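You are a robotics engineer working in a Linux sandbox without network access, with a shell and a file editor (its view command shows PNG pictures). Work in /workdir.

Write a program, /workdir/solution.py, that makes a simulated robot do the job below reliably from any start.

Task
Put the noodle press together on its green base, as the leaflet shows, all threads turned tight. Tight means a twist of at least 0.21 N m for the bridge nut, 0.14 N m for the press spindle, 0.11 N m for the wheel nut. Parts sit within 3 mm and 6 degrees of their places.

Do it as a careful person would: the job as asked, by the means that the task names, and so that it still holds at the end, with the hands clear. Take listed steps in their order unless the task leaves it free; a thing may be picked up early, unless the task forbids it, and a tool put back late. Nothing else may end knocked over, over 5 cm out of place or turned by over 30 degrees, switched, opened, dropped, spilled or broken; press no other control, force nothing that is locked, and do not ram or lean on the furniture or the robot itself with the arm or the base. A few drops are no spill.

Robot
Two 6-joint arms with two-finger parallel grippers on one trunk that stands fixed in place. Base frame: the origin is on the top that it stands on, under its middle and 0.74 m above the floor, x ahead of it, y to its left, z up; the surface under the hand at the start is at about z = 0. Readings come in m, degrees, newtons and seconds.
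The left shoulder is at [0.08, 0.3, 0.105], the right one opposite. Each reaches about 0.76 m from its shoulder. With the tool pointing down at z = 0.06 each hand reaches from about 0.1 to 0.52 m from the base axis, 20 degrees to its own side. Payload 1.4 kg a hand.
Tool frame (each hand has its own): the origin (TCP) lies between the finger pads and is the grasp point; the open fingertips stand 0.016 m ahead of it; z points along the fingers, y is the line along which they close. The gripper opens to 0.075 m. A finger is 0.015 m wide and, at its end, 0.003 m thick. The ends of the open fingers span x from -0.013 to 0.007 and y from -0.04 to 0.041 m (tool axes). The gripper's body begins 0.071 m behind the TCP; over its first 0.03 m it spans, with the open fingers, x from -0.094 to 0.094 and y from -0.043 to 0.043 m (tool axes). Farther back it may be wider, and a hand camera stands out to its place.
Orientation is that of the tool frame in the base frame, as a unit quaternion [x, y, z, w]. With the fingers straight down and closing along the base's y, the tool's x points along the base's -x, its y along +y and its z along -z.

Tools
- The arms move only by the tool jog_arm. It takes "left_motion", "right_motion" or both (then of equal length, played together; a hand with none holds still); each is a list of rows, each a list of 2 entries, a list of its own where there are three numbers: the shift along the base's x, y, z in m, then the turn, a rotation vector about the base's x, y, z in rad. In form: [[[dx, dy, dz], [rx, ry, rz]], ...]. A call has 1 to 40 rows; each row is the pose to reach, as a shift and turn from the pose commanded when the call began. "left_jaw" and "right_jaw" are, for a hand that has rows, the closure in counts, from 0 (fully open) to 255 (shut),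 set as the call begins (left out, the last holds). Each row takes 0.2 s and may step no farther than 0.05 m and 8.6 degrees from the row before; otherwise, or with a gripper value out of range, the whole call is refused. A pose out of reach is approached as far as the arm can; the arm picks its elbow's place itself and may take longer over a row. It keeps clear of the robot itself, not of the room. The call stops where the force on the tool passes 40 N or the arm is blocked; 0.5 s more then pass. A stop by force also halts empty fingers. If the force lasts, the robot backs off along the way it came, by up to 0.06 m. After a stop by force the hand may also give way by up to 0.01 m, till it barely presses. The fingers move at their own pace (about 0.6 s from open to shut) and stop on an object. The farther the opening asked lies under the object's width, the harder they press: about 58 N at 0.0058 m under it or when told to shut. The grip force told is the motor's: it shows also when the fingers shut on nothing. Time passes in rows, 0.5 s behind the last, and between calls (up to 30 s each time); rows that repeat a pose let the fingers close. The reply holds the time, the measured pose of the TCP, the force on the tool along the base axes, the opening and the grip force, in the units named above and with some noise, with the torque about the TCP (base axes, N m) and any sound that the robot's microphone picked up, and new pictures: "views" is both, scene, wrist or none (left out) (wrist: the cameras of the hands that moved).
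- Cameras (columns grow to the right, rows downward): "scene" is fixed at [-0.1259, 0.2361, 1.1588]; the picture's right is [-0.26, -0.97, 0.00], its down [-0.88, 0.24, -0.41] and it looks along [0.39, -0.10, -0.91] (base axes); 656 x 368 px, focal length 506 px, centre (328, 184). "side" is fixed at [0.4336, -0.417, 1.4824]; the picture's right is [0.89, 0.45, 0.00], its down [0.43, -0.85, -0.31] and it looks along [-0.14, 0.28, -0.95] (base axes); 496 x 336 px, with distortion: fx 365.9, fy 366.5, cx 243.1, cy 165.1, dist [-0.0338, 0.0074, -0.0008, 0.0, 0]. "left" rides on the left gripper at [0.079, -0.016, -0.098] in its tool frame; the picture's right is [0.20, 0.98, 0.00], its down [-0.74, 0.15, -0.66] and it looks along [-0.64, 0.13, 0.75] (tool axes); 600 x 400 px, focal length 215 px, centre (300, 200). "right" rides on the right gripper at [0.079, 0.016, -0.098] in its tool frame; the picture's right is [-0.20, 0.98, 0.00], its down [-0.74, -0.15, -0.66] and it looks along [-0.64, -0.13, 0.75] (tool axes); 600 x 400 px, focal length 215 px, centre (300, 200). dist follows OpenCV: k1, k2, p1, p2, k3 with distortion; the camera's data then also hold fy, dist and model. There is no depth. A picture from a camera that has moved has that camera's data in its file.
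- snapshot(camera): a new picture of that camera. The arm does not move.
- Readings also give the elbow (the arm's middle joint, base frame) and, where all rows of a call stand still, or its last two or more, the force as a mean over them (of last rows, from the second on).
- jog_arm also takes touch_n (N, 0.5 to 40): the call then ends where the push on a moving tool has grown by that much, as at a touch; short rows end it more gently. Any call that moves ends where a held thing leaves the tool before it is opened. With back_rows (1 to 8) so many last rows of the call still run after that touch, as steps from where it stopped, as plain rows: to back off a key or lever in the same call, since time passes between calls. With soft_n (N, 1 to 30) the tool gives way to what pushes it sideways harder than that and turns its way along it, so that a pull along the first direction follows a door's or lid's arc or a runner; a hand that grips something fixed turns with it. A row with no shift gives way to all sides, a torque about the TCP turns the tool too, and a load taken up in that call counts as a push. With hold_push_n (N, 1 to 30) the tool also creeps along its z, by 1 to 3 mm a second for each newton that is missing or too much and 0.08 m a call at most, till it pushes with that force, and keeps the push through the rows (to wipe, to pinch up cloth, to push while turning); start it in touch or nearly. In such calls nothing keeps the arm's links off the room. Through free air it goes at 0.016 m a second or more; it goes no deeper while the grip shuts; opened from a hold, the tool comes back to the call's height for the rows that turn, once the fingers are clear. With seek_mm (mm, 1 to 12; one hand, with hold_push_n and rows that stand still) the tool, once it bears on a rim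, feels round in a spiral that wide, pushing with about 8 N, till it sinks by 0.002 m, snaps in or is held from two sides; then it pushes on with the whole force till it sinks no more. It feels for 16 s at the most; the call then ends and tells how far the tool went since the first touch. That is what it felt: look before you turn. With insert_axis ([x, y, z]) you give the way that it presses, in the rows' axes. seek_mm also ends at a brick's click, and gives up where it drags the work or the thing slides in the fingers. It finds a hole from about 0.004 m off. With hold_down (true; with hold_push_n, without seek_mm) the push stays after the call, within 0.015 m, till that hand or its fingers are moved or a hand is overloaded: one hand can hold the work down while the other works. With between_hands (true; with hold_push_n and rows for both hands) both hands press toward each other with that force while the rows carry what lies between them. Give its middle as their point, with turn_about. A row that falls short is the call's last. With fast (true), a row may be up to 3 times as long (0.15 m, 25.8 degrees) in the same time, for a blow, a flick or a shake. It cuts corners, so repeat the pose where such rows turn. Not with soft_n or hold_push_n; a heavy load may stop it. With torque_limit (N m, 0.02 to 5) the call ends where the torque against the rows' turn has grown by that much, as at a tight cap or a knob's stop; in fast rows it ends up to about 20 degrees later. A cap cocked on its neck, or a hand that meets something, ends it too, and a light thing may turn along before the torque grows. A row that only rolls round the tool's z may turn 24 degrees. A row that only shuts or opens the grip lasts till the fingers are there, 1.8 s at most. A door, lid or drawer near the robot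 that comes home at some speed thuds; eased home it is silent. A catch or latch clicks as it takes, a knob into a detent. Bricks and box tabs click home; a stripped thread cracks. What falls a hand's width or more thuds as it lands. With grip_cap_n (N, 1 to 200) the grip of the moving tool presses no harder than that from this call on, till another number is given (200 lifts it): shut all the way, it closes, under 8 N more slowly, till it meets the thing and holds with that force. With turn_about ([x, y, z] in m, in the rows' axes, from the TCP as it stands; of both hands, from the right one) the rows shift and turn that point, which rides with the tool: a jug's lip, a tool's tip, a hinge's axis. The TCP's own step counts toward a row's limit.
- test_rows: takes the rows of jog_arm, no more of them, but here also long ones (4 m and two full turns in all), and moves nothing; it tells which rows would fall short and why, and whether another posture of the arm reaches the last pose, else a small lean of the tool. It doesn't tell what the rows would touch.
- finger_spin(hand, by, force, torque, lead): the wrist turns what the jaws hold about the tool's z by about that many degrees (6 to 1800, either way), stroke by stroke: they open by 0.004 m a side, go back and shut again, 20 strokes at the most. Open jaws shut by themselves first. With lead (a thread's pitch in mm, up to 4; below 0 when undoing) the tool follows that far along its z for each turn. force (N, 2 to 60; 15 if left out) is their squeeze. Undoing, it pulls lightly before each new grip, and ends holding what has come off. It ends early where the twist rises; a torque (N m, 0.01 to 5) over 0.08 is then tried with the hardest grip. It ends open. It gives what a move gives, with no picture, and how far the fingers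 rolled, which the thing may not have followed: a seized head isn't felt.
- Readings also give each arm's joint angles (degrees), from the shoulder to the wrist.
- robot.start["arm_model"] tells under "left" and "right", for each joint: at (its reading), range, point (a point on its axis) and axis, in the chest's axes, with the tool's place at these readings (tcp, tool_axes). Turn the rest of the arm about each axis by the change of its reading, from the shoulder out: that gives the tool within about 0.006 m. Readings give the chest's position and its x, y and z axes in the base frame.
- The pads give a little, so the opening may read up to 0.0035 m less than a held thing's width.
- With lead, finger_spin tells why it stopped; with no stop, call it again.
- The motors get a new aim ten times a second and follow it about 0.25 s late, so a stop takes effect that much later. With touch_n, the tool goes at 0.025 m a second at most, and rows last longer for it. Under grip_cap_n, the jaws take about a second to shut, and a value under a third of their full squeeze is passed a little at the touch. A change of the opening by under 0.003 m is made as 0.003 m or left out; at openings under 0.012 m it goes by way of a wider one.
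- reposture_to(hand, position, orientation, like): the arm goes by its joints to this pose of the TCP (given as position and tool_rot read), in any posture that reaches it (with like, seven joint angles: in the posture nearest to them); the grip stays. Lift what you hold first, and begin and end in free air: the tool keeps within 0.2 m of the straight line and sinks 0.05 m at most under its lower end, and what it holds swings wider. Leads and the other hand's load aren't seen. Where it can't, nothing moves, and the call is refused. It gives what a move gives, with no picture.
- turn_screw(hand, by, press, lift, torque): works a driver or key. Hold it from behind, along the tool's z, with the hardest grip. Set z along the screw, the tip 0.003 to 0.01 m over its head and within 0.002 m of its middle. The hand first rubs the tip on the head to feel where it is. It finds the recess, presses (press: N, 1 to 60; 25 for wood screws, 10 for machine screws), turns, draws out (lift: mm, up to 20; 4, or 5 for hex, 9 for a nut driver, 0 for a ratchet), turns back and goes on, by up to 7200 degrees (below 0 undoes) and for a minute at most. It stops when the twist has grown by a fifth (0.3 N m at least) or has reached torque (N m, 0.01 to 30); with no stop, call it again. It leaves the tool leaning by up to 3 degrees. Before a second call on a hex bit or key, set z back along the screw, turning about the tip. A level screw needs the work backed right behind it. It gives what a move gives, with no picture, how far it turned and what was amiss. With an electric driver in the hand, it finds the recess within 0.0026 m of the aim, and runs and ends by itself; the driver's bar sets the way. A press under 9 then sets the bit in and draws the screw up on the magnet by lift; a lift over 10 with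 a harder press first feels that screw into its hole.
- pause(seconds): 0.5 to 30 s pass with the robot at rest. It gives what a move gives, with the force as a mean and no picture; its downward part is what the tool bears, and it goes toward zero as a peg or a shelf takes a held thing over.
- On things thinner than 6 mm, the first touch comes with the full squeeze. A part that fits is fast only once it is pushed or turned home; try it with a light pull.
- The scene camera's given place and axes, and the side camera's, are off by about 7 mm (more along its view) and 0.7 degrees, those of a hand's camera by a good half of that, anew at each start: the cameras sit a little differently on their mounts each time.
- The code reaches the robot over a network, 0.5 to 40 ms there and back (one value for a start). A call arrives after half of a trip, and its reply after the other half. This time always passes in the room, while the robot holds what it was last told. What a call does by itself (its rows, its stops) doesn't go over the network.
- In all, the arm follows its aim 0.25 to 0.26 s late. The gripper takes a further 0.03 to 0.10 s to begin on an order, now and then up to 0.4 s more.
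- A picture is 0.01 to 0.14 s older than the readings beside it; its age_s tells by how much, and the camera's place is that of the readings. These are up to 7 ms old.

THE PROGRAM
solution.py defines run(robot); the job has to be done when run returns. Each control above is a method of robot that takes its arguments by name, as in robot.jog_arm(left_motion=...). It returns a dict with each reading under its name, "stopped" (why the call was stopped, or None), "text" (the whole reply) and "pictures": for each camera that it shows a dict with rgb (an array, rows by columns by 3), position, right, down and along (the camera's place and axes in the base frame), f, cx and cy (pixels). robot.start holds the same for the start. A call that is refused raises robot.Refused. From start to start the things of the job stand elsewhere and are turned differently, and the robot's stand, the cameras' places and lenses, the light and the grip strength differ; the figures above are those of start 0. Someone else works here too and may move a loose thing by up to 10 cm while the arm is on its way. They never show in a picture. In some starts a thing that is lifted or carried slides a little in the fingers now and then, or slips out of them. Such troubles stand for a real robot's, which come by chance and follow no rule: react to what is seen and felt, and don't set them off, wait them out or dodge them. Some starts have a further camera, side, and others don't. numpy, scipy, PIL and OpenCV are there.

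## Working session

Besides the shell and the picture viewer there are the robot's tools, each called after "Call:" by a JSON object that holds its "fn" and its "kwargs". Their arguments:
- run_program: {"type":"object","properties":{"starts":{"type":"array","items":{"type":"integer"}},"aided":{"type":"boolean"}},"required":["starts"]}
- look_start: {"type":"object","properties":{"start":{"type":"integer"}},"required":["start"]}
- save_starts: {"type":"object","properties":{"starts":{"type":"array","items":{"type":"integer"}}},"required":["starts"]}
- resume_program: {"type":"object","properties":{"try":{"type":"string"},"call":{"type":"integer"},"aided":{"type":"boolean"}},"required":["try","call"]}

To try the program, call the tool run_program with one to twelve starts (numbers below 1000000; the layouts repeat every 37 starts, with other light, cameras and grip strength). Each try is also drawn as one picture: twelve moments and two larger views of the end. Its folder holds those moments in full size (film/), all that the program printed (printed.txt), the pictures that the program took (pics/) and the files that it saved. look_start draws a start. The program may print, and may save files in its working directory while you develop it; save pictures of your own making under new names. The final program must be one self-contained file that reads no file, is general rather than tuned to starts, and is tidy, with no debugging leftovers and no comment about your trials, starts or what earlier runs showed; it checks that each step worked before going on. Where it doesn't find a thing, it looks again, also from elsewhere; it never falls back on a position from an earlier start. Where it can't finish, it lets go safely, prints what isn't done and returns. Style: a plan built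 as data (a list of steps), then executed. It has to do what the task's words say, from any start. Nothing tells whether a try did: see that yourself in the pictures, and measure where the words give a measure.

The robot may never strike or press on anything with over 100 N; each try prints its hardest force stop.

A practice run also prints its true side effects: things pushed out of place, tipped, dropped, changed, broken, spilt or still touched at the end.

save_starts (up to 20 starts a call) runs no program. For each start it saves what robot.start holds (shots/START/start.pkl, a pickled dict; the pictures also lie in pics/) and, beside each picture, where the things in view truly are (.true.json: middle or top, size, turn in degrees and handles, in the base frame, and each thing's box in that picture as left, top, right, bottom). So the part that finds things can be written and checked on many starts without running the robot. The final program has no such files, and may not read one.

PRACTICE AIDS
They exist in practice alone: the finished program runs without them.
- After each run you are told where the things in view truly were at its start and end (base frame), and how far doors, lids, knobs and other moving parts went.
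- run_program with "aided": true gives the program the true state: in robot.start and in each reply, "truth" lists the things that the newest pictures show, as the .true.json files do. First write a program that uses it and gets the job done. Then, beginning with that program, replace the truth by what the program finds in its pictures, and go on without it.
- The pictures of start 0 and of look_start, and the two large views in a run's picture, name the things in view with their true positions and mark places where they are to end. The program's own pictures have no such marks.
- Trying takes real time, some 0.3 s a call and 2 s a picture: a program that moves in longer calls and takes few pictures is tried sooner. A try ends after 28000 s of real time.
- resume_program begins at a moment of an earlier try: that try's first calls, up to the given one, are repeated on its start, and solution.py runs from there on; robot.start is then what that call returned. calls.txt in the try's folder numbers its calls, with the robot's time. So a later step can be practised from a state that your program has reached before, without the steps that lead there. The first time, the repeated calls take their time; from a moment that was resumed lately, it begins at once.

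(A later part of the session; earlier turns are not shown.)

```bash
cd /workdir; d=$(ls -d runs/* | tail -1); echo $d; grep -v STATE $d/notes.txt | cut -c1-190
```

```text
runs/013_start0
ather()
    ~~~~~~~~~~~^^
  File "/workdir/dev/lib.py", line 1587, in gather
    self.arms[hand].travel(mirrored(hand, q))
    ~~~~~~~~~~~~~~~~~~~~~~^^^^^^^^^^^^^^^^^^^
  File "/workdir/dev/lib.py", line 1349, in travel
    if not self.follow(np.vstack(rows), **options):
           ~~~~~~~~~~~^^^^^^^^^^^^^^^^^^^^^^^^^^^^
  File "/workdir/dev/lib.py", line 1327, in follow
    self.reply = self.robot.jog_arm(**options)
                 ~~~~~~~~~~~~~~~~~~^^^^^^^^^^^
  File "/workdir/dev/harness.py", line 10, in call
    t=time.time();r=getattr(s.robot,name)(**k);s.n+=1;r['wall']=(t,time.time()-t)
                    ~~~~~~~~~~~~~~~~~~~~~^^^^^
    return self._answer()
           ~~~~~~~~~~~~^^
Refused: row 1 steps farther than a row can; nothing moved
```

```bash
cd /workdir; ls; wc -l src/*; cat solution.py; cat dev/build.sh; cat src/00_head* src/10_geom* src/20_shapes*
```

```text
dev
pics
runs
shots
solution.py
src
start0
tab.py
v
   22 src/00_head.py
  153 src/10_geom.py
  210 src/20_shapes.py
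  514 src/30_vision.py
  233 src/40_find.py
  232 src/50_motion.py
  161 src/60_plan.py
  213 src/70_job.py
 1738 total
import sys; sys.path.insert(0,'/workdir/dev')
from exp import *
@guarded
def run(robot):
    trace();job=Job(Rec(robot));job.survey();job.done=[];save(job,'survey')
    strokes(job,fetch(job,PLAN[13]),14)
#!/bin/bash
cd /workdir; cat src/[0-9]*.py > dev/lib.py
"""Assembles the noodle press on its green base.

The hand cameras find the parts and, from the same pictures, calibrate the arms.  Each step
of PLAN is then planned (hand, grip, way), carried out and checked by sight and by feel.
"""
import re
from collections import namedtuple
from dataclasses import dataclass
from functools import lru_cache
from itertools import compress, product

import cv2
import numpy as np
from scipy.linalg import cho_factor, cho_solve
from scipy.ndimage import gaussian_filter1d, maximum_filter1d
from scipy.spatial.transform import Rotation

MM = 0.001
DEG = np.pi / 180
UP = np.array([0.0, 0.0, 1.0])


# ---------------------------------------------------------------- poses (4 x 4, may be stacked)

def turn(axis, angle):
    """Pose that turns about the x, y or z axis (0, 1, 2)."""
    angle = np.asarray(angle, float)
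    i, j = (axis + 1) % 3, (axis + 2) % 3
    pose = np.zeros(angle.shape + (4, 4))
    pose[..., axis, axis] = pose[..., 3, 3] = 1
    pose[..., i, i] = pose[..., j, j] = np.cos(angle)
    pose[..., j, i] = np.sin(angle)
    pose[..., i, j] = -pose[..., j, i]
    return pose


def shift(x=0.0, y=0.0, z=0.0):
    offset = np.stack(np.broadcast_arrays(x, y, z), -1)
    pose = np.zeros(offset.shape[:-1] + (4, 4)) + np.eye(4)
    pose[..., :3, 3] = offset
    return pose


def make_pose(position, rotation):
    pose = shift(*np.moveaxis(np.asarray(position), -1, 0))
    pose[..., :3, :3] = rotation
    return pose


def inverse(pose):
    out = pose.copy()
    out[..., :3, :3] = np.swapaxes(pose[..., :3, :3], -1, -2)
    out[..., :3, 3:] = -out[..., :3, :3] @ pose[..., :3, 3:]
    return out


def carry(pose, points):
    """Points (n x 3) of the pose's frame in its parent's frame."""
    return points @ np.swapaxes(pose[..., :3, :3], -1, -2) + pose[..., None, :3, 3]


def nudged(pose, step):
    """The pose shifted by step[:3] and turned about its origin by step[3:] (parent's axes)."""
    return make_pose(pose[:3, 3] + step[..., :3], Rotation.from_rotvec(step[..., 3:]).as_matrix() @ pose[:3, :3])


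def spread_of(millimetres, degrees):
    return np.r_[np.broadcast_to(millimetres, 3) * MM, np.broadcast_to(degrees, 3) * DEG]


def step_between(start, end):
    spin = Rotation.from_matrix(end[..., :3, :3] @ np.swapaxes(start[..., :3, :3], -1, -2))
    return np.concatenate([end[..., :3, 3] - start[..., :3, 3], spin.as_rotvec()], -1)


def twists(axes, origin):
    """Columns: motion (at the base's origin) of shifts along and turns about three axes."""
    out = np.zeros((6, 6))
    out[:3, :3] = out[3:, 3:] = axes
    out[:3, 3:] = np.cross(origin, axes.T).T
    return out


def length(vectors):
    return np.sqrt((vectors * vectors).sum(-1))


def unit(vectors):
    return vectors / np.maximum(length(vectors), 1e-12)[..., None]


def yaw_of(pose):
    return np.arctan2(pose[..., 1, 0], pose[..., 0, 0])


def wrap(angle, period=2 * np.pi):
    return (angle + period / 2) % period - period / 2


def ramp(value, zero, one):
    return np.clip((value - zero) / (one - zero), 0, 1)


# ---------------------------------------------------------------- arm kinematics

SIDE = {"left": 1.0, "right": -1.0}
OTHER = {"left": "right", "right": "left"}
JOINT_LOW = np.array([-148, -85, 26, -88, -80, -118]) * DEG
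JOINT_HIGH = np.array([148, 118, 172, 88, 80, 118]) * DEG
JOINT_STIFFNESS = np.array([80.0, 80, 80, 10, 10, 10])
JOINT_AXES = (2, 1, 1, 1, 2, 0)
SHOULDER, UPPER_ARM, FOREARM, WRIST = 0.02, 0.264, (0.245, 0.06), 0.074
FLANGE = shift(0.1663, 0, -0.044) @ turn(1, np.pi / 2)
FULL_OPENING = 0.075


def arm_root(hand):
    return np.array([0.06, 0.3 * SIDE[hand], 0.105])


def link_poses(hand, q):
    """Poses of the six links and of the tool."""
    links = [shift(*arm_root(hand)) @ turn(2, q[..., 0])]
    links.append(links[-1] @ shift(SHOULDER) @ turn(1, q[..., 1]))
    links.append(links[-1] @ shift(z=UPPER_ARM) @ turn(1, q[..., 2] - np.pi / 2))
    links.append(links[-1] @ shift(FOREARM[0], 0, FOREARM[1]) @ turn(1, q[..., 3]))
    links.append(links[-1] @ shift(WRIST) @ turn(2, q[..., 4]))
    links.append(links[-1] @ turn(0, q[..., 5]))
    return links + [links[-1] @ FLANGE]


def tool_pose(hand, q):
    return link_poses(hand, q)[-1]


def joint_twists(links):
    axes = np.array([link[:3, axis] for link, axis in zip(links, JOINT_AXES)])
    points = np.array([link[:3, 3] for link in links[:6]])
    return np.c_[np.cross(points, axes), axes].T


def solve_joints(hand, tool):
    """Joint angles for tool poses; a pose that is too far gives a stretched elbow, past its limit."""
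    wrist = tool @ inverse(FLANGE)
    at = wrist[..., :3, 3] - arm_root(hand)
    swing = np.arctan2(at[..., 1], at[..., 0])
    local = turn(2, -swing) @ wrist
    pitch = np.arctan2(-local[..., 2, 0], local[..., 0, 0])
    out = np.hypot(at[..., 0], at[..., 1]) - SHOULDER - WRIST * np.cos(pitch)
    high = at[..., 2] + WRIST * np.sin(pitch)
    fore = np.hypot(*FOREARM)
    bend = np.arccos(np.clip((out**2 + high**2 - UPPER_ARM**2 - fore**2) / (2 * UPPER_ARM * fore), -1, 1))
    shoulder = np.arctan2(out, high) - np.arctan2(fore * np.sin(bend), UPPER_ARM + fore * np.cos(bend))
    elbow = bend + np.arctan2(FOREARM[1], FOREARM[0])
    return np.stack([swing, shoulder, elbow, pitch + np.pi / 2 - shoulder - elbow,
                     np.arcsin(np.clip(local[..., 1, 0], -1, 1)),
                     np.arctan2(-local[..., 1, 2], local[..., 1, 1])], -1)


def joint_leeway(q):
    return np.minimum(q - JOINT_LOW, JOINT_HIGH - q).min(-1)


def read_joints(hand, reply):
    """Joint angles from a reply, sharpened by its finer reading of the tool's position."""
    told, side = reply[hand + "_joint angles"], SIDE[hand]
    q = np.array([-side * told[0], told[1], told[3], told[4], side * (told[5] - 90), -side * told[6]]) * DEG
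    links = link_poses(hand, q)
    pose = make_pose(reply[hand + "_position"], Rotation.from_quat(reply[hand + "_tool_rot"]).as_matrix())
    weight = 1 / np.repeat([0.12 * MM, 0.05 * DEG], 3)
    slope = weight[:, None] * np.linalg.solve(twists(np.eye(3), pose[:3, 3]), joint_twists(links))
    return q + np.linalg.solve(slope.T @ slope + np.eye(6) / (0.035 * DEG) ** 2,
                               slope.T @ (weight * step_between(links[-1], pose)))


# ---------------------------------------------------------------- the things

Piece = namedtuple("Piece", "colour x half radius low high bevel bore")


def tube(colour, radius, low, high, bevel=0.8, bore=0.0, x=0.0):
    """A round piece about the z axis; sizes in mm."""
    return Piece(colour, x * MM, None, radius * MM, low * MM, high * MM, bevel * MM, bore * MM)


def slab(colour, half_x, half_y, low, high, bevel=0.8, x=0.0):
    return Piece(colour, x * MM, (half_x * MM, half_y * MM), 0.0, low * MM, high * MM, bevel * MM, 0.0)


ROD_X = 82.3
SHAPES = {
    "base": [slab("green", 109.6, 69.5, 4, 17.6, 2.5), tube("green", 56, 16, 22, bore=53),
             tube("steel", 3.95, 18, 211.5, 2, x=ROD_X), tube("steel", 3.95, 18, 211.5, 2, x=-ROD_X)],
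    "drip pan": [tube("rim", 51.9, 0, 16, bore=49.5)],
    "noodle sieve": [tube("rim", 47.5, 0, 25.5, bore=44.9)],
    "short pillar": [tube("dark", 11.62, 0, 54.8, 0.5)],
    "tall pillar": [tube("dark", 11.62, 0, 99.6, 0.5)],
    "barrel yoke": [slab("green", 96.6, 15, 0, 9.4, 0.2), tube("green", 34.7, 0, 10, 0.5, bore=21),
                    tube("green", 32.6, 8, 15.8, 1.4, bore=28)],
    "noodle die": [tube("brass", 27.4, 0, 13.7, 1.3)],
    "dough barrel": [tube("brass", 23.9, 0, 15, 1.2), tube("brass", 25.25, 12, 58, 0.2), tube("brass", 27.2, 54, 60, 0.3)],
    "wooden plunger": [tube("wood", 20.25, 0, 78.5, 1.4)],
    "thrust pad": [tube("brass", 9.6, 0, 17.6, 1.5)],
    "press bridge": [slab("green", 96.5, 14.8, 0, 13.3, 0.2), tube("brass", 13.1, 12.8, 23.5, 0.5)],
    "bridge nut": [tube("brass", 14, 0, 19.9, 1.9)],
    "press spindle": [tube("steel", 4.8, 0, 32), tube("steel", 12.9, 29.5, 49, 1.3), tube("steel", 6.8, 47, 57.5),
                      tube("steel", 2.9, 56, 71)],
    "hand wheel": [tube("red", 45.5, 0, 11.6, 4.3, bore=36)],
    "wheel nut": [tube("dark", 11.8, 0, 15.8, 2.3)],
    "wooden block": [tube("wood", 27.7, 0, 36, 0.5)],
    "leaflet": [slab("", 152, 215, -5, 3, x=150), slab("", 60, 215, -160, 0, x=80)],
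    "foot plate": [slab("", 37, 101, 0, 18)],
    "mast foot": [tube("", 57, 0, 90)],
}


def colour_of(kind):
    """The main colour of a kind; things without one are only obstacles."""
    return SHAPES[kind][0].colour


# Outline of the left gripper as its camera sees it (tool frame, mm; the right one is its mirror
# image).  The key tells which way a line slides as the jaws open.
GRIPPER_OUTLINE = {
    1: [[(-27.9, 20.6, -70.2), (7.4, 22.4, -69.55), (8.2, 21.5, -50.6), (8.3, 6.2, -15.1), (7.8, 1.6, 13.0)],
        [(6.9, -0.4, 13.5), (-5.9, -1.2, 9.7), (-50.0, 1.2, -42.2)],
        [(8.1, -24.0, -65.1), (7.7, -34.0, -65.2)], [(4.0, -35.5, -65.8), (-8.0, -35.5, -65.8)]],
    -1: [[(7.8, -1.6, 13.0), (8.3, -6.2, -15.1), (8.3, -23.3, -56.1), (8.3, -23.3, -63.7), (-24.0, -23.1, -63.8)],
         [(-50.0, -1.2, -42.2), (-5.9, 1.2, 9.7), (6.9, 0.4, 13.5)]],
    0: [[(0.6, -3.0, -71.55), (0.8, -26.0, -71.6)]],
}
# Convex blocks of the gripper that hide things from its camera: (slide, corners).
FINGER = np.array([(8.3, 23.3, -70), (8.3, 23.3, -53), (8, 1.6, 13.5), (7, 0, 13.5), (-6, -1, 10), (-70, 0, -66),
                   (8.3, 0, -70), (-70, 23, -70)])
GRIPPER_BLOCKS = [(1, FINGER), (-1, FINGER * [1, -1, 1]),
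                  (1, np.array([(x, y, z) for x in (-25, 8.3) for y in (-35.5, 23) for z in (-72, -65)])),
                  (0, np.array([(x, y, z) for x in (-80, 0.8) for y in (-42, 42) for z in (-105, -71.5)]))]


def on_gripper(hand, points, slide, opening):
    """Points of the tables above in the tool's frame."""
    return (np.asarray(points) * MM + [0, slide * opening / 2, 0]) * [1, SIDE[hand], 1]


def gripper_contour(hand, opening):
    """Points on the gripper's outline and the outline's direction there."""
    points, tangents = [], []
    for slide, lines in GRIPPER_OUTLINE.items():
        for line in lines:
            corners = on_gripper(hand, line, slide, opening)
            for a, b in zip(corners, corners[1:]):
                for share in np.linspace(0.15, 0.85, int(np.clip(length(b - a) / 0.003, 4, 12))):
                    points.append(a + share * (b - a))
                    tangents.append(unit(b - a) * SIDE[hand])
    return np.array(points), np.array(tangents)


def upright_edges(piece, eye):
    """Where a piece's sides turn away from the eye: a point inside the bevel, and the normal."""
    if piece.half:
        for corner in np.array([(1, 1, 0), (1, -1, 0), (-1, 1, 0), (-1, -1, 0)]):
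            core = corner * (np.r_[piece.half, 0] - piece.bevel)
            if np.prod(((eye - core) * corner)[:2]) < 0:
                yield core, unit(corner * np.abs(eye - core)[[1, 0, 2]])
    elif length(eye) > 1.1 * piece.radius:
        for sign in (1, -1):
            normal = turn(2, sign * np.arccos(piece.radius / length(eye)))[:3, :3] @ unit(eye)
            yield normal * (piece.radius - piece.bevel), normal


def piece_contour(piece, eye, spacing):
    """Points on a piece's outline as seen from the eye, and the surface normals there."""
    bevel, centre = piece.bevel, np.array([piece.x, 0, 0])
    if piece.half:
        rim, outward = [], []
        for axis in (0, 1):
            along = piece.half[1 - axis] - 2 * bevel
            for sign in (1, -1):
                side = np.zeros((int(np.clip(2 * along / spacing, 3, 30)), 3))
                outward.append(side + sign * np.eye(3)[axis])
                side[:, axis] = sign * (piece.half[axis] - bevel)
                side[:, 1 - axis] = np.linspace(-along, along, len(side) + 2)[1:-1]
                rim.append(side)
        rim, outward = np.vstack(rim), np.vstack(outward)
    else:
        angles = np.linspace(0, 2 * np.pi, int(np.clip(2 * np.pi * piece.radius / spacing, 12, 64)), endpoint=False)
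        outward = np.c_[np.cos(angles), np.sin(angles), 0 * angles]
        rim = centre + outward * (piece.radius - bevel)
        if piece.colour == "rim":
            return outward * (piece.radius + piece.bore) / 2 + piece.high * UP, outward
    points, normals = [], []
    for height, face in ((piece.high - bevel, UP), (piece.low + bevel, -UP)):
        core = rim + height * UP
        sideways, upward = ((eye - core) * outward).sum(1), (eye - core) @ face
        on = sideways * upward < 0
        points.append(core[on])
        normals.append(unit(np.abs(upward[on, None]) * outward[on] + np.abs(sideways[on, None]) * face))
    count = int(np.clip((piece.high - piece.low) * length(unit(eye - centre)[:2]) / spacing, 1, 30))
    heights = np.linspace(piece.low + bevel, piece.high - bevel, 2 * count + 1)[1::2]
    for core, normal in upright_edges(piece, (eye - centre) * [1, 1, 0]):
        points.append(centre + core + heights[:, None] * UP)
        normals.append(np.tile(normal, (count, 1)))
    normals = np.vstack(normals)
    return np.vstack(points) + bevel * normals, normals


def piece_entry(piece, eye, points):
    """Where rays from the eye (0) through the points (1) enter the piece; inf where they miss."""
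    rays = points - eye
    rays = np.where(np.abs(rays) < 1e-9, 1e-9, rays)
    bounds = [(2, piece.low, piece.high)]
    if piece.half:
        bounds += [(0, piece.x - piece.half[0], piece.x + piece.half[0]), (1, -piece.half[1], piece.half[1])]
        enter, leave = np.zeros(len(rays)), np.full(len(rays), np.inf)
    else:
        start = eye[:2] - [piece.x, 0]
        a, b = (rays[:, :2] ** 2).sum(1), rays[:, :2] @ start
        root = np.sqrt(np.maximum(b * b - a * (start @ start - piece.radius**2), 0))
        enter, leave = np.maximum((-b - root) / a, 0), (-b + root) / a
    for axis, low, high in bounds:
        first, second = (low - eye[axis]) / rays[:, axis], (high - eye[axis]) / rays[:, axis]
        enter = np.maximum(enter, np.minimum(first, second))
        leave = np.minimum(leave, np.maximum(first, second))
    return np.where(enter < leave, enter, np.inf)


def piece_distance(piece, points):
    """Signed distance of points from a piece."""
    if piece.half:
        gaps = [np.abs(points[..., 0] - piece.x) - piece.half[0], np.abs(points[..., 1]) - piece.half[1]]
    else:
        out = np.hypot(points[..., 0] - piece.x, points[..., 1])
        gaps = [np.maximum(out - piece.radius, piece.bore - out) if piece.bore else out - piece.radius]
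    gaps = np.stack(gaps + [np.maximum(points[..., 2] - piece.high, piece.low - points[..., 2])])
    return np.sqrt((np.maximum(gaps, 0) ** 2).sum(0)) + np.minimum(gaps.max(0), 0)


@lru_cache(None)
def bounding_ball(kind):
    top = max(piece.high for piece in SHAPES[kind])
    wide = max(abs(piece.x) + (np.hypot(*piece.half) if piece.half else piece.radius) for piece in SHAPES[kind])
    return UP * top / 2, np.hypot(wide, top / 2)


def ball_row(start, end, radius, count):
    return np.c_[np.linspace(start, end, count), np.linspace(*np.broadcast_to(radius, 2), count)] * MM


# The robot as balls (x, y, z, radius), by link.
LINK_BALLS = {
    1: ball_row((0, 0, 40), (0, 0, 264), (42, 52), 6),
    2: np.vstack([ball_row((20, 0, 50), (245, 0, 60), (42, 40), 7)]),
    3: np.vstack([ball_row((35, 0, 35), (74, 0, 70), 38, 3), ball_row((74, 0, 35), (74, 0, 0), 36, 2)]),
}
PALM_BALLS = np.vstack([ball_row((-44, 0, -135), (-44, 0, -108), 36, 2)]
                       + [ball_row((x, -30, -84), (x, 30, -84), 15, 4) for x in (-80, -57, -33, -10)])
CAMERA_BALLS = np.vstack([ball_row((-10, -6, -125), (70, -16, -108), 8, 8), [[0.084, -0.017, -0.104, 0.017]]])
FINGER_BALLS = np.vstack([ball_row((4, 2, 11), (4, 3, -16), (4, 4.5), 5), ball_row((-5, 2, 9), (-21, 3, -14), (4, 5), 5),
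                          ball_row((1, 6, -27), (-3, 11, -60), (7, 13), 4),
                          ball_row((-28, 6, -26), (-56, 11, -62), (7, 12), 4),
                          ball_row((-9, 3, -13), (-28, 11, -60), (5, 13), 4)])
HAND_HULL = np.array([(-40, 0, -100, 75), (-15, 0, -35, 65), (70, 0, -105, 45)]) * MM
MAST_BALLS = np.vstack([ball_row((0, 0, 15), (0, 0, 70), (55, 45), 2), ball_row((0, 0, 120), (-40, 0, 600), (45, 110), 7)])


def hand_balls(hand, opening):
    """The gripper and its camera as balls in the tool's frame; the fingers come last."""
    finger = FINGER_BALLS + [0, opening / 2, 0, 0]
    return np.vstack([PALM_BALLS, CAMERA_BALLS * [1, SIDE[hand], 1, 1], finger, finger * [1, -1, 1, 1]])


def place_balls(pose, balls):
    centres = carry(pose, balls[:, :3])
    return np.concatenate([centres, np.broadcast_to(balls[:, 3:], centres.shape[:-1] + (1,))], -1)


def arm_balls(links):
    return np.concatenate([place_balls(links[i], balls) for i, balls in LINK_BALLS.items()], -2)


def foot_balls(hand):
    x, y, _ = arm_root(hand) / MM
    return ball_row((x, y, 20), (x + 15, y, 105), 52, 3)
```

```bash
cd /workdir; cat src/30_vision*
```

```text
# ---------------------------------------------------------------- pictures

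def camera_mount(hand):
    side = SIDE[hand]
    axes = np.array([[0.203 * side, 0.9792, 0.0005], [-0.738, 0.153 * side, -0.657], [-0.6434, 0.133 * side, 0.754]])
    return make_pose([0.0787, -0.0162 * side, -0.0977], Rotation.from_matrix(axes.T).as_matrix())


def sample(image, pixels, mode=cv2.INTER_LINEAR):
    """Values of an image at an array (n x m x 2) of picture coordinates."""
    pixels = (pixels - 0.5).astype(np.float32)
    return cv2.remap(image, pixels[..., 0], pixels[..., 1], mode, borderMode=cv2.BORDER_REPLICATE)


SHINY = {"steel", "rim"}


def likeness(colour, rgb):
    """How much (0 to 1) colours look like a material; the table is about (1, 1, 1)."""
    red, green, blue = rgb[..., 0], rgb[..., 1], rgb[..., 2]
    warmth, verdure = (red - blue) / (red + 0.1), (green - red) / (green + 0.1)
    if colour == "green":
        return ramp(verdure, 0.14, 0.26) * ramp((green - blue) / (green + 0.1), 0.0, 0.08)
    if colour == "dark":
        return ramp(np.maximum(red, green), 0.62, 0.42) * ramp(warmth, 0.35, 0.2) * ramp(verdure, 0.24, 0.14)
    hue = (green - blue) / np.maximum(red - blue, 0.02)
    if colour == "red":
        return ramp(warmth, 0.25, 0.42) * ramp(hue, 0.3, 0.18)
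    if colour == "wood":
        return ramp(warmth, 0.2, 0.34) * ramp(hue, 0.2, 0.32) * ramp(hue, 0.68, 0.56)
    return ramp(warmth, 0.25, 0.45) * ramp(hue, 0.46, 0.6)


class View:
    """One picture, with what the arms read when it was taken."""

    def __init__(self, camera, picture, stances):
        self.camera, self.stances = camera, stances
        self.raw = np.asarray(picture["rgb"])
        self.focal = np.array([picture["f"], picture.get("fy", picture["f"])])
        self.centre = np.array([picture["cx"], picture["cy"]])
        self.bulge = picture["dist"][:2] if "dist" in picture else (0.0, 0.0)
        self.size = np.array(self.raw.shape[1::-1])
        self.rgb = self.open = None

    def develop(self, white):
        self.rgb = self.raw.astype(np.float32) / np.float32(white)

    def project(self, points):
        """Picture coordinates of points in the camera's frame."""
        flat = np.clip(points[..., :2] / np.maximum(points[..., 2:], 0.005), -20, 20)
        square = np.minimum((flat * flat).sum(-1, keepdims=True), 1.5)
        return flat * (1 + square * (self.bulge[0] + square * self.bulge[1])) * self.focal + self.centre

    def rays(self, pixels):
        flat = (pixels - self.centre) / self.focal
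        square = (flat * flat).sum(-1, keepdims=True)
        flat = flat / (1 + square * (self.bulge[0] + square * self.bulge[1]))
        return unit(np.concatenate([flat, np.ones_like(square)], -1))

    def mask_gripper(self, mount):
        """Notes which pixels show the room, not the camera's own gripper."""
        hidden = np.zeros(self.raw.shape[:2], np.uint8)
        if mount is not None:
            for slide, corners in GRIPPER_BLOCKS:
                points = on_gripper(self.camera, corners, slide, self.stances[self.camera].opening)
                pixels = self.project(carry(inverse(mount), points))
                cv2.fillConvexPoly(hidden, cv2.convexHull(pixels.astype(np.int32)), 1)
        hidden[[0, -1]] = hidden[:, [0, -1]] = 1
        self.open = cv2.distanceTransform(1 - hidden, cv2.DIST_L2, 3)

    def is_open(self, pixels, margin=3.0):
        column, row = np.moveaxis(np.clip(pixels, 0, self.size - 1).astype(int), -1, 0)
        return self.open[row, column] > margin

    def edge_scores(self, pixels, normals, colours, reach, scale=0.0):
        """Along each normal: the offsets, how well an outline fits at each, and the contrast."""
        offsets = np.arange(-reach - 3, reach + 3.1, 0.5)
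        line = pixels[:, None] + normals[:, None] * offsets[:, None]
        aside = normals[:, None, ::-1] * [0.8, -0.8]
        rgb = (sample(self.rgb, line - aside) + sample(self.rgb, line) + sample(self.rgb, line + aside)) / 3
        contrast = 2 * length(gaussian_filter1d(rgb, 1.2, axis=1, order=1))[:, 6:-6]
        score = contrast / (contrast + 0.1)
        for colour in set(colours) - {"steel"}:
            rows = colours == colour
            if colour == "gripper":
                grey = rgb[rows].mean(-1)
                score[rows] *= grey[:, 9:-3] > grey[:, 3:-9]
            elif colour == "rim":
                half = int(np.clip(2.5 + 2.5 * MM * scale, 3, 6))
                grey = gaussian_filter1d(rgb[rows].mean(-1), half / 4, axis=1)
                rises = [grey - np.roll(grey, by, 1) for by in (half, -half)]
                ridge = np.maximum(0.2 * sum(rises) + 0.6 * np.minimum(*rises), 0)
                contrast[rows] = (ridge + 0.2 * np.abs(rises[0] - rises[1]))[:, 6:-6]
                score[rows] = contrast[rows] / (contrast[rows] + 0.05)
            else:
                like = likeness(colour, rgb[rows])
                score[rows] *= (0.55 + 0.45 * np.maximum(like[:, 3:-9], like[:, 1:-11])) * (1 - 0.8 * like[:, 11:-1])
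        return offsets[6:-6], score, contrast


# ---------------------------------------------------------------- what is believed, and how surely

class Belief:
    """A joint Gaussian over named blocks of unknowns."""

    def __init__(self):
        self.index, self.mean, self.cov = {}, np.zeros(0), np.zeros((0, 0))

    def __getitem__(self, key):
        return self.mean[self.index[key]]

    def put(self, key, spread, slope=None):
        """(Re)starts a block at zero: slope times the present errors, plus noise of its own."""
        noise = np.diag(np.square(spread)) if np.ndim(spread) == 1 else spread
        count = len(self.mean)
        slope = np.zeros((len(noise), count)) if slope is None else slope
        shared = slope @ self.cov
        self.cov = np.block([[self.cov, shared.T], [shared, shared @ slope.T + noise]])
        self.mean = np.r_[self.mean, np.zeros(len(noise))]
        self.index[key] = np.arange(count, len(self.mean))
        self.drop()

    def observe(self, slope, miss, spread):
        """Takes in that some quantities, which now exceed their measured values by miss, move by this slope."""
        shared = slope @ self.cov
        gain = np.linalg.solve(shared @ slope.T + np.diag(np.square(spread * np.ones(len(miss)))), shared).T
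        self.mean, self.cov = self.mean - gain @ miss, self.cov - gain @ shared

    def copy(self):
        twin = Belief()
        twin.index, twin.mean, twin.cov = dict(self.index), self.mean.copy(), self.cov.copy()
        return twin

    def drop(self, *keys):
        for key in keys:
            self.index.pop(key, None)
        kept = np.sort(np.concatenate(list(self.index.values())))
        self.mean, self.cov = self.mean[kept], self.cov[np.ix_(kept, kept)]
        self.index = {key: np.searchsorted(kept, rows) for key, rows in self.index.items()}


@dataclass(eq=False)
class Stance:
    """One resting posture of an arm."""
    hand: str
    q: np.ndarray
    opening: float


@dataclass(eq=False)
class Thing:
    """A thing whose pose is its anchor, in the base frame or its holder's, plus a believed error."""
    kind: str
    anchor: np.ndarray
    holder: str = None
    fitted: bool = False


Outline = namedtuple("Outline", "points pixels normals colours pieces facing")
Match = namedtuple("Match", "view thing points normals targets weights detail")

# An arm's errors: joint offsets, skew of the tool, skew of the whole arm, sag per metre of lever.
ARM_SPREAD = np.r_[np.array([0.4, 0.7, 0.3, 3.2, 1.9, 3.4]) * DEG, spread_of(0.6, 0.15), spread_of(3, 0.7),
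                   np.array([0.7, 0.7, 2, 2]) * DEG]
MOUNT_SPREAD = np.r_[2.7 * MM, 2.7 * MM, 4.7 * MM, np.full(3, 0.25 * DEG)]
STANCE_SPREAD = np.full(6, 0.08 * DEG)


def levers(links):
    """The levers on which the gripper's weight acts at the four middle joints."""
    body = carry(links[-1], np.array([[-0.03, 0, -0.1]]))[..., 0, :]
    return np.stack([np.cross(body - links[i][..., :3, 3], links[i][..., :3, JOINT_AXES[i]])[..., 2]
                     for i in range(1, 5)], -1)


def working_pose(hand):
    return shift(0.4, 0.3 * SIDE[hand], 0.1) @ turn(1, np.pi)


def arm_doubt(hand):
    """Covariance of an arm's errors; they nearly cancel in the tool's position at its working pose."""
    pose = working_pose(hand)
    mix = np.eye(len(ARM_SPREAD))
    moves = np.linalg.solve(twists(np.eye(3), pose[:3, 3]), joint_twists(link_poses(hand, solve_joints(hand, pose))))
    mix[12:15, :6] = -moves[:3]
    return mix * ARM_SPREAD**2 @ mix.T


def arm_skews(hand, error):
    pivot = shift(*working_pose(hand)[:3, 3])
    return nudged(pivot, error[..., 12:18]) @ inverse(pivot), nudged(np.eye(4), error[..., 6:12])


def joint_errors(hand, q, error):
    return error[..., :6] + (error[..., 18:] * levers(link_poses(hand, q))) @ np.eye(6)[1:5]


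def true_links(hand, q, error):
    """True poses of the links and the tool, given the joints' readings and the arm's errors."""
    whole, tool = arm_skews(hand, error)
    links = [whole @ link for link in link_poses(hand, q + joint_errors(hand, q, error))]
    return links[:6] + [links[6] @ tool]


def true_joints(hand, pose, error):
    """The joints' readings at which the tool truly has the pose."""
    whole, tool = arm_skews(hand, error)
    q = solve_joints(hand, inverse(whole) @ pose @ inverse(tool))
    return q - joint_errors(hand, q - error[:6], error)


class World:
    """The things, the arms' errors and the cameras' mounts, all estimated together from outlines."""

    def __init__(self):
        self.belief, self.things, self.stances = Belief(), [], {}
        self.mounts = {hand: camera_mount(hand) for hand in SIDE}
        self.white, self.kept = {}, []
        for hand in SIDE:
            self.belief.put(("arm", hand), arm_doubt(hand))
            self.belief.put(("mount", hand), MOUNT_SPREAD)
            self.add("foot plate", shift(*arm_root(hand)[:2]), spread_of(1, 1))
        self.add("mast foot", np.eye(4), spread_of(1, 1))

    def note(self, reply):
        """Takes in the arms' readings.  Earlier stances are forgotten unless a kept view needs them."""
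        for hand in SIDE:
            new, old = Stance(hand, read_joints(hand, reply), reply[hand + "_gripper_width"]), self.stances.get(hand)
            slope, kept = np.zeros((6, len(self.belief.mean))), 0.0
            if old:
                kept = 0.98 * np.exp(-length(new.q - old.q) / 0.5)
                slope[:, self.belief.index[old]] = kept * np.eye(6)
            error = slope @ self.belief.mean
            self.belief.put(new, STANCE_SPREAD * np.sqrt(1 - kept**2), slope)
            self.belief.mean[self.belief.index[new]] = error
            self.stances = {**self.stances, hand: new}
        needed = {stance for owner in [self, *self.kept] for stance in owner.stances.values()}
        self.belief.drop(*[key for key in self.belief.index if isinstance(key, Stance) and key not in needed])

    def add(self, kind, pose, spread):
        thing = Thing(kind, pose)
        self.things.append(thing)
        self.belief.put(thing, spread)
        return thing

    def put(self, thing, pose, spread, holder=None):
        thing.anchor, thing.holder = pose, holder
        self.belief.put(thing, spread)

    def hand_over(self, thing, holder, spread):
        """From now on the thing rides with this hand, or stands still."""
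        (pose, slope), (frame, frame_slope) = self.thing_at(thing), self.frame_at(self.stances.get(holder))
        thing.anchor, thing.holder = inverse(frame) @ pose, holder
        self.belief.put(thing, spread, np.linalg.solve(twists(frame[:3, :3], pose[:3, 3]), slope - frame_slope))

    def pinch(self, thing, points):
        """Takes in that these points of a held thing lie midway between the pads."""
        pose, slope = self.local(thing), np.zeros((len(points), len(self.belief.mean)))
        placed, across = carry(pose, points), np.tile([0.0, 1, 0], (len(points), 1))
        slope[:, self.belief.index[thing]] = np.c_[across, np.cross(placed - pose[:3, 3], across)]
        self.belief.observe(slope, placed[:, 1], 0.3 * MM)

    def loosen(self, thing, spread, pivot=None):
        """Allows for a small unseen motion of the thing, about its origin or a pivot (in its parent's frame)."""
        mix = twists(np.eye(3), np.zeros(3) if pivot is None else pivot - self.local(thing)[:3, 3])
        self.belief.cov[np.ix_(self.belief.index[thing], self.belief.index[thing])] += mix * spread**2 @ mix.T

    def remove(self, thing):
        self.things.remove(thing)
        self.belief.drop(thing)

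    # Each of the next methods gives a pose and how it moves with the unknowns (6 x n).

    def arm_at(self, hand, q):
        """Where the tool truly is when the joints read q."""
        error, columns = self.belief["arm", hand], self.belief.index["arm", hand]
        links = true_links(hand, q, error)
        pose, axes = links[-1], joint_twists(links)
        slope = np.zeros((6, len(self.belief.mean)))
        slope[:, columns] = np.c_[axes, twists(pose[:3, :3], pose[:3, 3]),
                                  twists(np.eye(3), working_pose(hand)[:3, 3] + error[12:15]), axes[:, 1:5] * levers(links)]
        return pose, slope

    def tool_at(self, stance):
        pose, slope = self.arm_at(stance.hand, stance.q + self.belief[stance])
        slope[:, self.belief.index[stance]] = slope[:, self.belief.index["arm", stance.hand][:6]]
        return pose, slope

    def camera_at(self, view):
        pose, slope = self.frame_at(view.stances.get(view.camera))
        pose = pose @ self.mount(view.camera)
        slope[:, self.belief.index["mount", view.camera]] = twists(pose[:3, :3], pose[:3, 3])
        return pose, slope

    def thing_at(self, thing, stances=None):
        frame, slope = self.frame_at((stances or self.stances).get(thing.holder))
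        pose = frame @ self.local(thing)
        slope[:, self.belief.index[thing]] = twists(frame[:3, :3], pose[:3, 3])
        return pose, slope

    def frame_at(self, stance):
        return self.tool_at(stance) if stance else (np.eye(4), np.zeros((6, len(self.belief.mean))))

    def mount(self, camera):
        return self.mounts[camera] @ nudged(np.eye(4), self.belief["mount", camera])

    def local(self, thing):
        return nudged(thing.anchor, self.belief[thing])

    def pose(self, thing):
        return self.thing_at(thing)[0] if thing.holder else self.local(thing)

    def tool(self, hand):
        return self.tool_at(self.stances[hand])[0]

    def view(self, camera, picture):
        """Prepares a picture: its colours are scaled so that the table is white."""
        if camera not in self.mounts:
            axes = np.array([picture["right"], picture["down"], picture["along"]]).T
            self.mounts[camera] = make_pose(picture["position"], Rotation.from_matrix(axes).as_matrix())
            self.belief.put(("mount", camera), 1.8 * MOUNT_SPREAD)
        view = View(camera, picture, self.stances)
        view.mask_gripper(self.mount(camera) if camera in SIDE else None)
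        pose = self.camera_at(view)[0]
        pixels = np.mgrid[4:view.size[0]:8, 4:view.size[1]:8].reshape(2, -1).T
        rays = view.rays(pixels) @ pose[:3, :3].T
        spots = pose[:3, 3] - rays * pose[2, 3] / np.minimum(rays[:, 2:], -1e-3)
        rgb = cv2.blur(view.raw, (3, 3))[pixels[:, 1], pixels[:, 0]].astype(float)
        plain = (rgb.min(1) > 0.72 * rgb.max(1)) & (rgb[:, 1] < 1.12 * rgb[:, 0]) & (rgb.max(1) < 248) & (rgb.min(1) > 60)
        table = rgb[plain & view.is_open(pixels, 12) & (length(spots[:, :2] - [0.33, 0]) < 0.6)]
        if len(table) > 100 or camera not in self.white:
            self.white[camera] = np.median(table if len(table) else rgb, 0)
        view.develop(self.white[camera])
        return view

    def outlines(self, view, things):
        """For each thing the part of its outline that the view should show."""
        camera = self.camera_at(view)[0]
        eye, seen = camera[:3, 3], inverse(camera)
        poses = {thing: self.thing_at(thing, view.stances)[0] for thing in dict.fromkeys([*self.things, *things])}
        eyes = {thing: carry(inverse(pose), eye[None])[0] for thing, pose in poses.items()}
        ways = np.array([carry(pose, bounding_ball(thing.kind)[0][None])[0] - eye for thing, pose in poses.items()])
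        spans = np.array([bounding_ball(thing.kind)[1] for thing in poses]) / length(ways)
        spans = np.where(spans < 1, np.arcsin(np.minimum(spans, 1)), np.pi)
        crossing = dict(zip(poses, np.arccos(np.clip(unit(ways) @ unit(ways).T, -1, 1)) < spans + spans[:, None]))
        robot, outlines = self.robot_balls(view), {}
        for thing in [thing for thing in things if colour_of(thing.kind)]:
            pieces = SHAPES[thing.kind]
            pixel = max(length(eyes[thing] - 2 * bounding_ball(thing.kind)[0]), 0.05) / view.focal[0]
            contours = [piece_contour(piece, eyes[thing], 3 * pixel) for piece in pieces]
            points, facing = (np.vstack(values) for values in zip(*contours))
            which = np.repeat(np.arange(len(pieces)), [len(contour[0]) for contour in contours])
            colours = np.array([piece.colour for piece in pieces])[which]
            placed = carry(poses[thing], points)
            beside = placed + facing @ poses[thing][:3, :3].T * 1.5 * length(placed - eye)[:, None] / view.focal[0]
            pixels = view.project(carry(seen, placed))
            shown = (carry(seen, placed)[:, 2] > 0.02) & view.is_open(pixels) & ~balls_hide(robot, eye, placed)
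            for other in compress(poses, crossing[thing] & shown.any()):
                local = carry(inverse(poses[other]), beside)
                for piece in SHAPES[other.kind]:
                    alike = (colours == piece.colour) & (piece.colour not in SHINY)
                    if other is not thing or piece.colour != "rim":
                        shown &= piece_entry(piece, eyes[other], local) >= np.where(alike, np.inf, 1)
            if shown.sum() >= 5:
                along = view.project(carry(seen, placed + 1e-4 * unit(np.cross(beside - placed, placed - eye)))) - pixels
                normals = unit(along)[:, ::-1] * [-1, 1]
                outlines[thing] = Outline(*(values[shown] for values in (points, pixels, normals, colours, which, facing)))
        return outlines

    def robot_balls(self, view):
        balls = [MAST_BALLS[:3]]
        for hand, stance in view.stances.items():
            balls += [foot_balls(hand), arm_balls(link_poses(hand, stance.q))]
            if hand != view.camera:
                balls.append(place_balls(self.tool_at(stance)[0], hand_balls(hand, stance.opening)))
        return np.vstack(balls)

    def pixel_slopes(self, view, camera, points, normals):
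        """How far points (base frame) move along picture normals for a motion against the camera."""
        seen = carry(inverse(camera), points)
        depth, scaled = np.maximum(seen[:, 2:], 0.005), normals * view.focal
        pull = np.c_[scaled / depth, -(scaled * seen[:, :2]).sum(1, keepdims=True) / depth**2] @ camera[:3, :3].T
        return view.project(seen), np.c_[pull, np.cross(points, pull)]

    def match(self, view, thing, outline):
        """Finds the outline in the picture: first as a whole, then point by point."""
        points, pixels, normals, colours, pieces, detail = outline
        (camera, camera_slope), (pose, slope) = self.camera_at(view), self.thing_at(thing, view.stances)
        placed, relative = carry(pose, points), (slope - camera_slope) @ self.belief.cov @ (slope - camera_slope).T
        moves = self.pixel_slopes(view, camera, np.tile(placed.mean(0), (2, 1)), np.eye(2))[1]
        doubt = moves @ relative @ moves.T + np.eye(2) * 0.7**2
        reach = int(np.clip(3 * np.sqrt(np.linalg.eigvalsh(doubt)[1]), 2, 30))
        apart = self.pixel_slopes(view, camera, placed, normals)[1] - normals @ moves
        scale = view.focal[0] / carry(inverse(camera), placed)[:, 2]
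        slack = np.hypot(0.9, np.where(colours == "rim", 1.2, 0.3) * MM * scale)
        width = np.minimum(np.hypot(1.5 * slack, 1.5 * np.sqrt((apart @ relative * apart).sum(1).clip(0))), 6)
        offsets, score, contrast = view.edge_scores(pixels, normals, colours, reach + int(2 * width.max()), np.median(scale))
        shifts = np.mgrid[-reach:reach + 1, -reach:reach + 1].reshape(2, -1).T
        shifts = shifts[length(shifts) <= reach]
        columns = np.rint(2 * (shifts @ normals.T - offsets[0])).astype(int)
        total = maximum_filter1d(score, 1 + 2 * int(np.median(width) - 1), 1)[np.arange(len(score)), columns].mean(1)
        best = shifts[np.argmax(total - 0.012 * (shifts @ np.linalg.inv(doubt) * shifts).sum(1))]
        found, weights = nearest_edges(offsets, score, contrast, normals @ best, width[:, None])
        return Match(view, thing, points, normals / slack[:, None], ((pixels * normals).sum(1) + found) / slack, weights,
                     (pieces, detail))

    def misfit(self, match, camera=None):
        """A match's distances (px) from the believed outline, and their slopes."""
        camera, camera_slope = camera or self.camera_at(match.view)
        pose, slope = (self.thing_at(match.thing, match.view.stances) if match.thing
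                       else self.tool_at(match.view.stances[match.view.camera]))
        pixels, pull = self.pixel_slopes(match.view, camera, carry(pose, match.points), match.normals)
        return (pixels * match.normals).sum(1) - match.targets, pull, slope - camera_slope

    def adjust(self, prior, matches, softness):
        """Sets the belief to the prior (mean, information) improved by the matches."""
        for width in (3 * softness, 1.5 * softness, softness):
            information, push = prior[1].copy(), prior[1] @ (self.belief.mean - prior[0])
            cameras = {view: self.camera_at(view) for view in {match.view for match in matches}}
            for match in matches:
                miss, pull, slope = self.misfit(match, cameras[match.view])
                weights = match.weights / (1 + (miss / width) ** 2) ** 2 / 0.35**2
                # A whole outline may be seen a little shifted or swollen.
                terms = np.c_[pull, miss, match.normals, np.ones(len(miss))]
                sums = terms.T @ (terms * weights[:, None])
                sums = sums[:7, :7] - sums[:7, 7:] @ np.linalg.solve(sums[7:, 7:] + np.eye(3) / 0.15**2, sums[7:, :7])
                used = np.flatnonzero(np.abs(slope).sum(0))
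                information[np.ix_(used, used)] += slope[:, used].T @ sums[:6, :6] @ slope[:, used]
                push += slope.T @ sums[:6, 6]
            factor = cho_factor(information)
            self.belief.mean = self.belief.mean - cho_solve(factor, push)
        self.belief.cov = cho_solve(factor, np.eye(len(push)))

    def prior(self):
        return self.belief.mean.copy(), cho_solve(cho_factor(self.belief.cov), np.eye(len(self.belief.mean)))

    def support(self, match):
        """How well (0 to 1) an outline was found where it is now believed to be."""
        return float(((np.abs(self.misfit(match)[0]) < 1.0) * np.sqrt(match.weights)).mean())

    def supports(self, matches):
        """For each thing that showed well enough to tell, its support over all views."""
        sums = {}
        for match in matches:
            sums[match.thing] = sums.get(match.thing, 0) + len(match.points) * np.array([self.support(match), 1])
        return {thing: found / count for thing, (found, count) in sums.items() if count >= 12}

    def fit(self, views, things=None, prior=None, rounds=3):
        """Improves the belief by the outlines in the views; returns the matches."""
        prior = prior or self.prior()
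        for left in range(rounds)[::-1]:
            matches = [self.match(view, thing, outline)
                       for view in views for thing, outline in self.outlines(view, things or self.things).items()]
            good = [match for match in matches if (np.sqrt(match.weights).mean() if left else self.support(match)) > 0.35]
            self.adjust(prior, good, 1.0 + 1.0 * left)
        return matches

    def try_poses(self, views, thing, poses, spread, to_beat):
        """Puts the thing at the pose (in its parent's frame) that fits the views best, if one beats that support."""
        before, best = self.belief, (to_beat, self.belief, thing.anchor)
        for pose in poses:
            self.belief = before.copy()
            self.put(thing, pose, spread, thing.holder)
            support = self.supports(self.fit(views, [thing])).get(thing, 0)
            if support > best[0]:
                best = support, self.belief, pose
        _, self.belief, thing.anchor = best
        return self.belief is not before

    def fit_mount(self, views):
        """Finds how a hand's camera sits on its gripper from the gripper's outline."""
        hand, prior = views[0].camera, self.prior()
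        points, tangents = gripper_contour(hand, views[0].stances[hand].opening)

        def outline():
            seen = inverse(self.mount(hand))
            pixels = views[0].project(carry(seen, points))
            return pixels, unit(views[0].project(carry(seen, points + 1e-4 * tangents)) - pixels)[:, ::-1] * [-1, 1]

        trials = np.mgrid[-10:10.1:1, -10:10.1:1, -16:16.1:1.6].reshape(3, -1).T * MM
        pixels = views[0].project(carry(inverse(self.mounts[hand]), points) - trials[:, None])
        shade = cv2.GaussianBlur(np.mean([np.log(view.rgb.mean(2) + 0.1) for view in views], 0), (0, 0), 2)
        rise = (sample(np.dstack(np.gradient(shade)[::-1]), pixels) * outline()[1]).sum(2)
        self.belief.mean[self.belief.index["mount", hand][:3]] = trials[np.clip(rise, -0.02, 0.06).mean(1).argmax()]
        for reach in (4, 3, 2):
            pixels, normals = outline()
            scores = [view.edge_scores(pixels, normals, np.full(len(points), "gripper"), reach) for view in views]
            offsets, score, contrast = (np.mean(values, 0) for values in zip(*scores))
            found, weights = nearest_edges(offsets, score, contrast, np.zeros(len(points)), reach)
            self.adjust(prior, [Match(views[0], None, points, normals, (pixels * normals).sum(1) + found, weights, None)],
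                        reach / 3)
        for view in views:
            view.mask_gripper(self.mount(hand))


def balls_hide(balls, eye, points):
    centres = balls[:, :3] - eye
    along = unit(points - eye) @ centres.T
    return ((along > 0) & (along < length(points - eye)[:, None])
            & (length(centres) ** 2 - along**2 < balls[:, 3] ** 2)).any(1)


def nearest_edges(offsets, score, contrast, expected, width):
    """For each row the best edge near the expected offset, and its weight (0: none)."""
    peak = np.zeros(score.shape, bool)
    peak[:, 1:-1] = (contrast[:, 1:-1] > contrast[:, :-2]) & (contrast[:, 1:-1] >= contrast[:, 2:])
    merit = score * peak * np.exp(-0.5 * ((offsets - expected[:, None]) / width) ** 2)
    rows, best = np.arange(len(score)), np.clip(merit.argmax(1), 1, len(offsets) - 2)
    before, at, after = (contrast[rows, best + i] for i in (-1, 0, 1))
    fine = np.clip(0.25 * (before - after) / np.minimum(before - 2 * at + after, -1e-9), -0.5, 0.5)
    return offsets[best] + fine, np.where(merit[rows, best] > 0.15, ramp(score[rows, best], 0.25, 0.7), 0)
```

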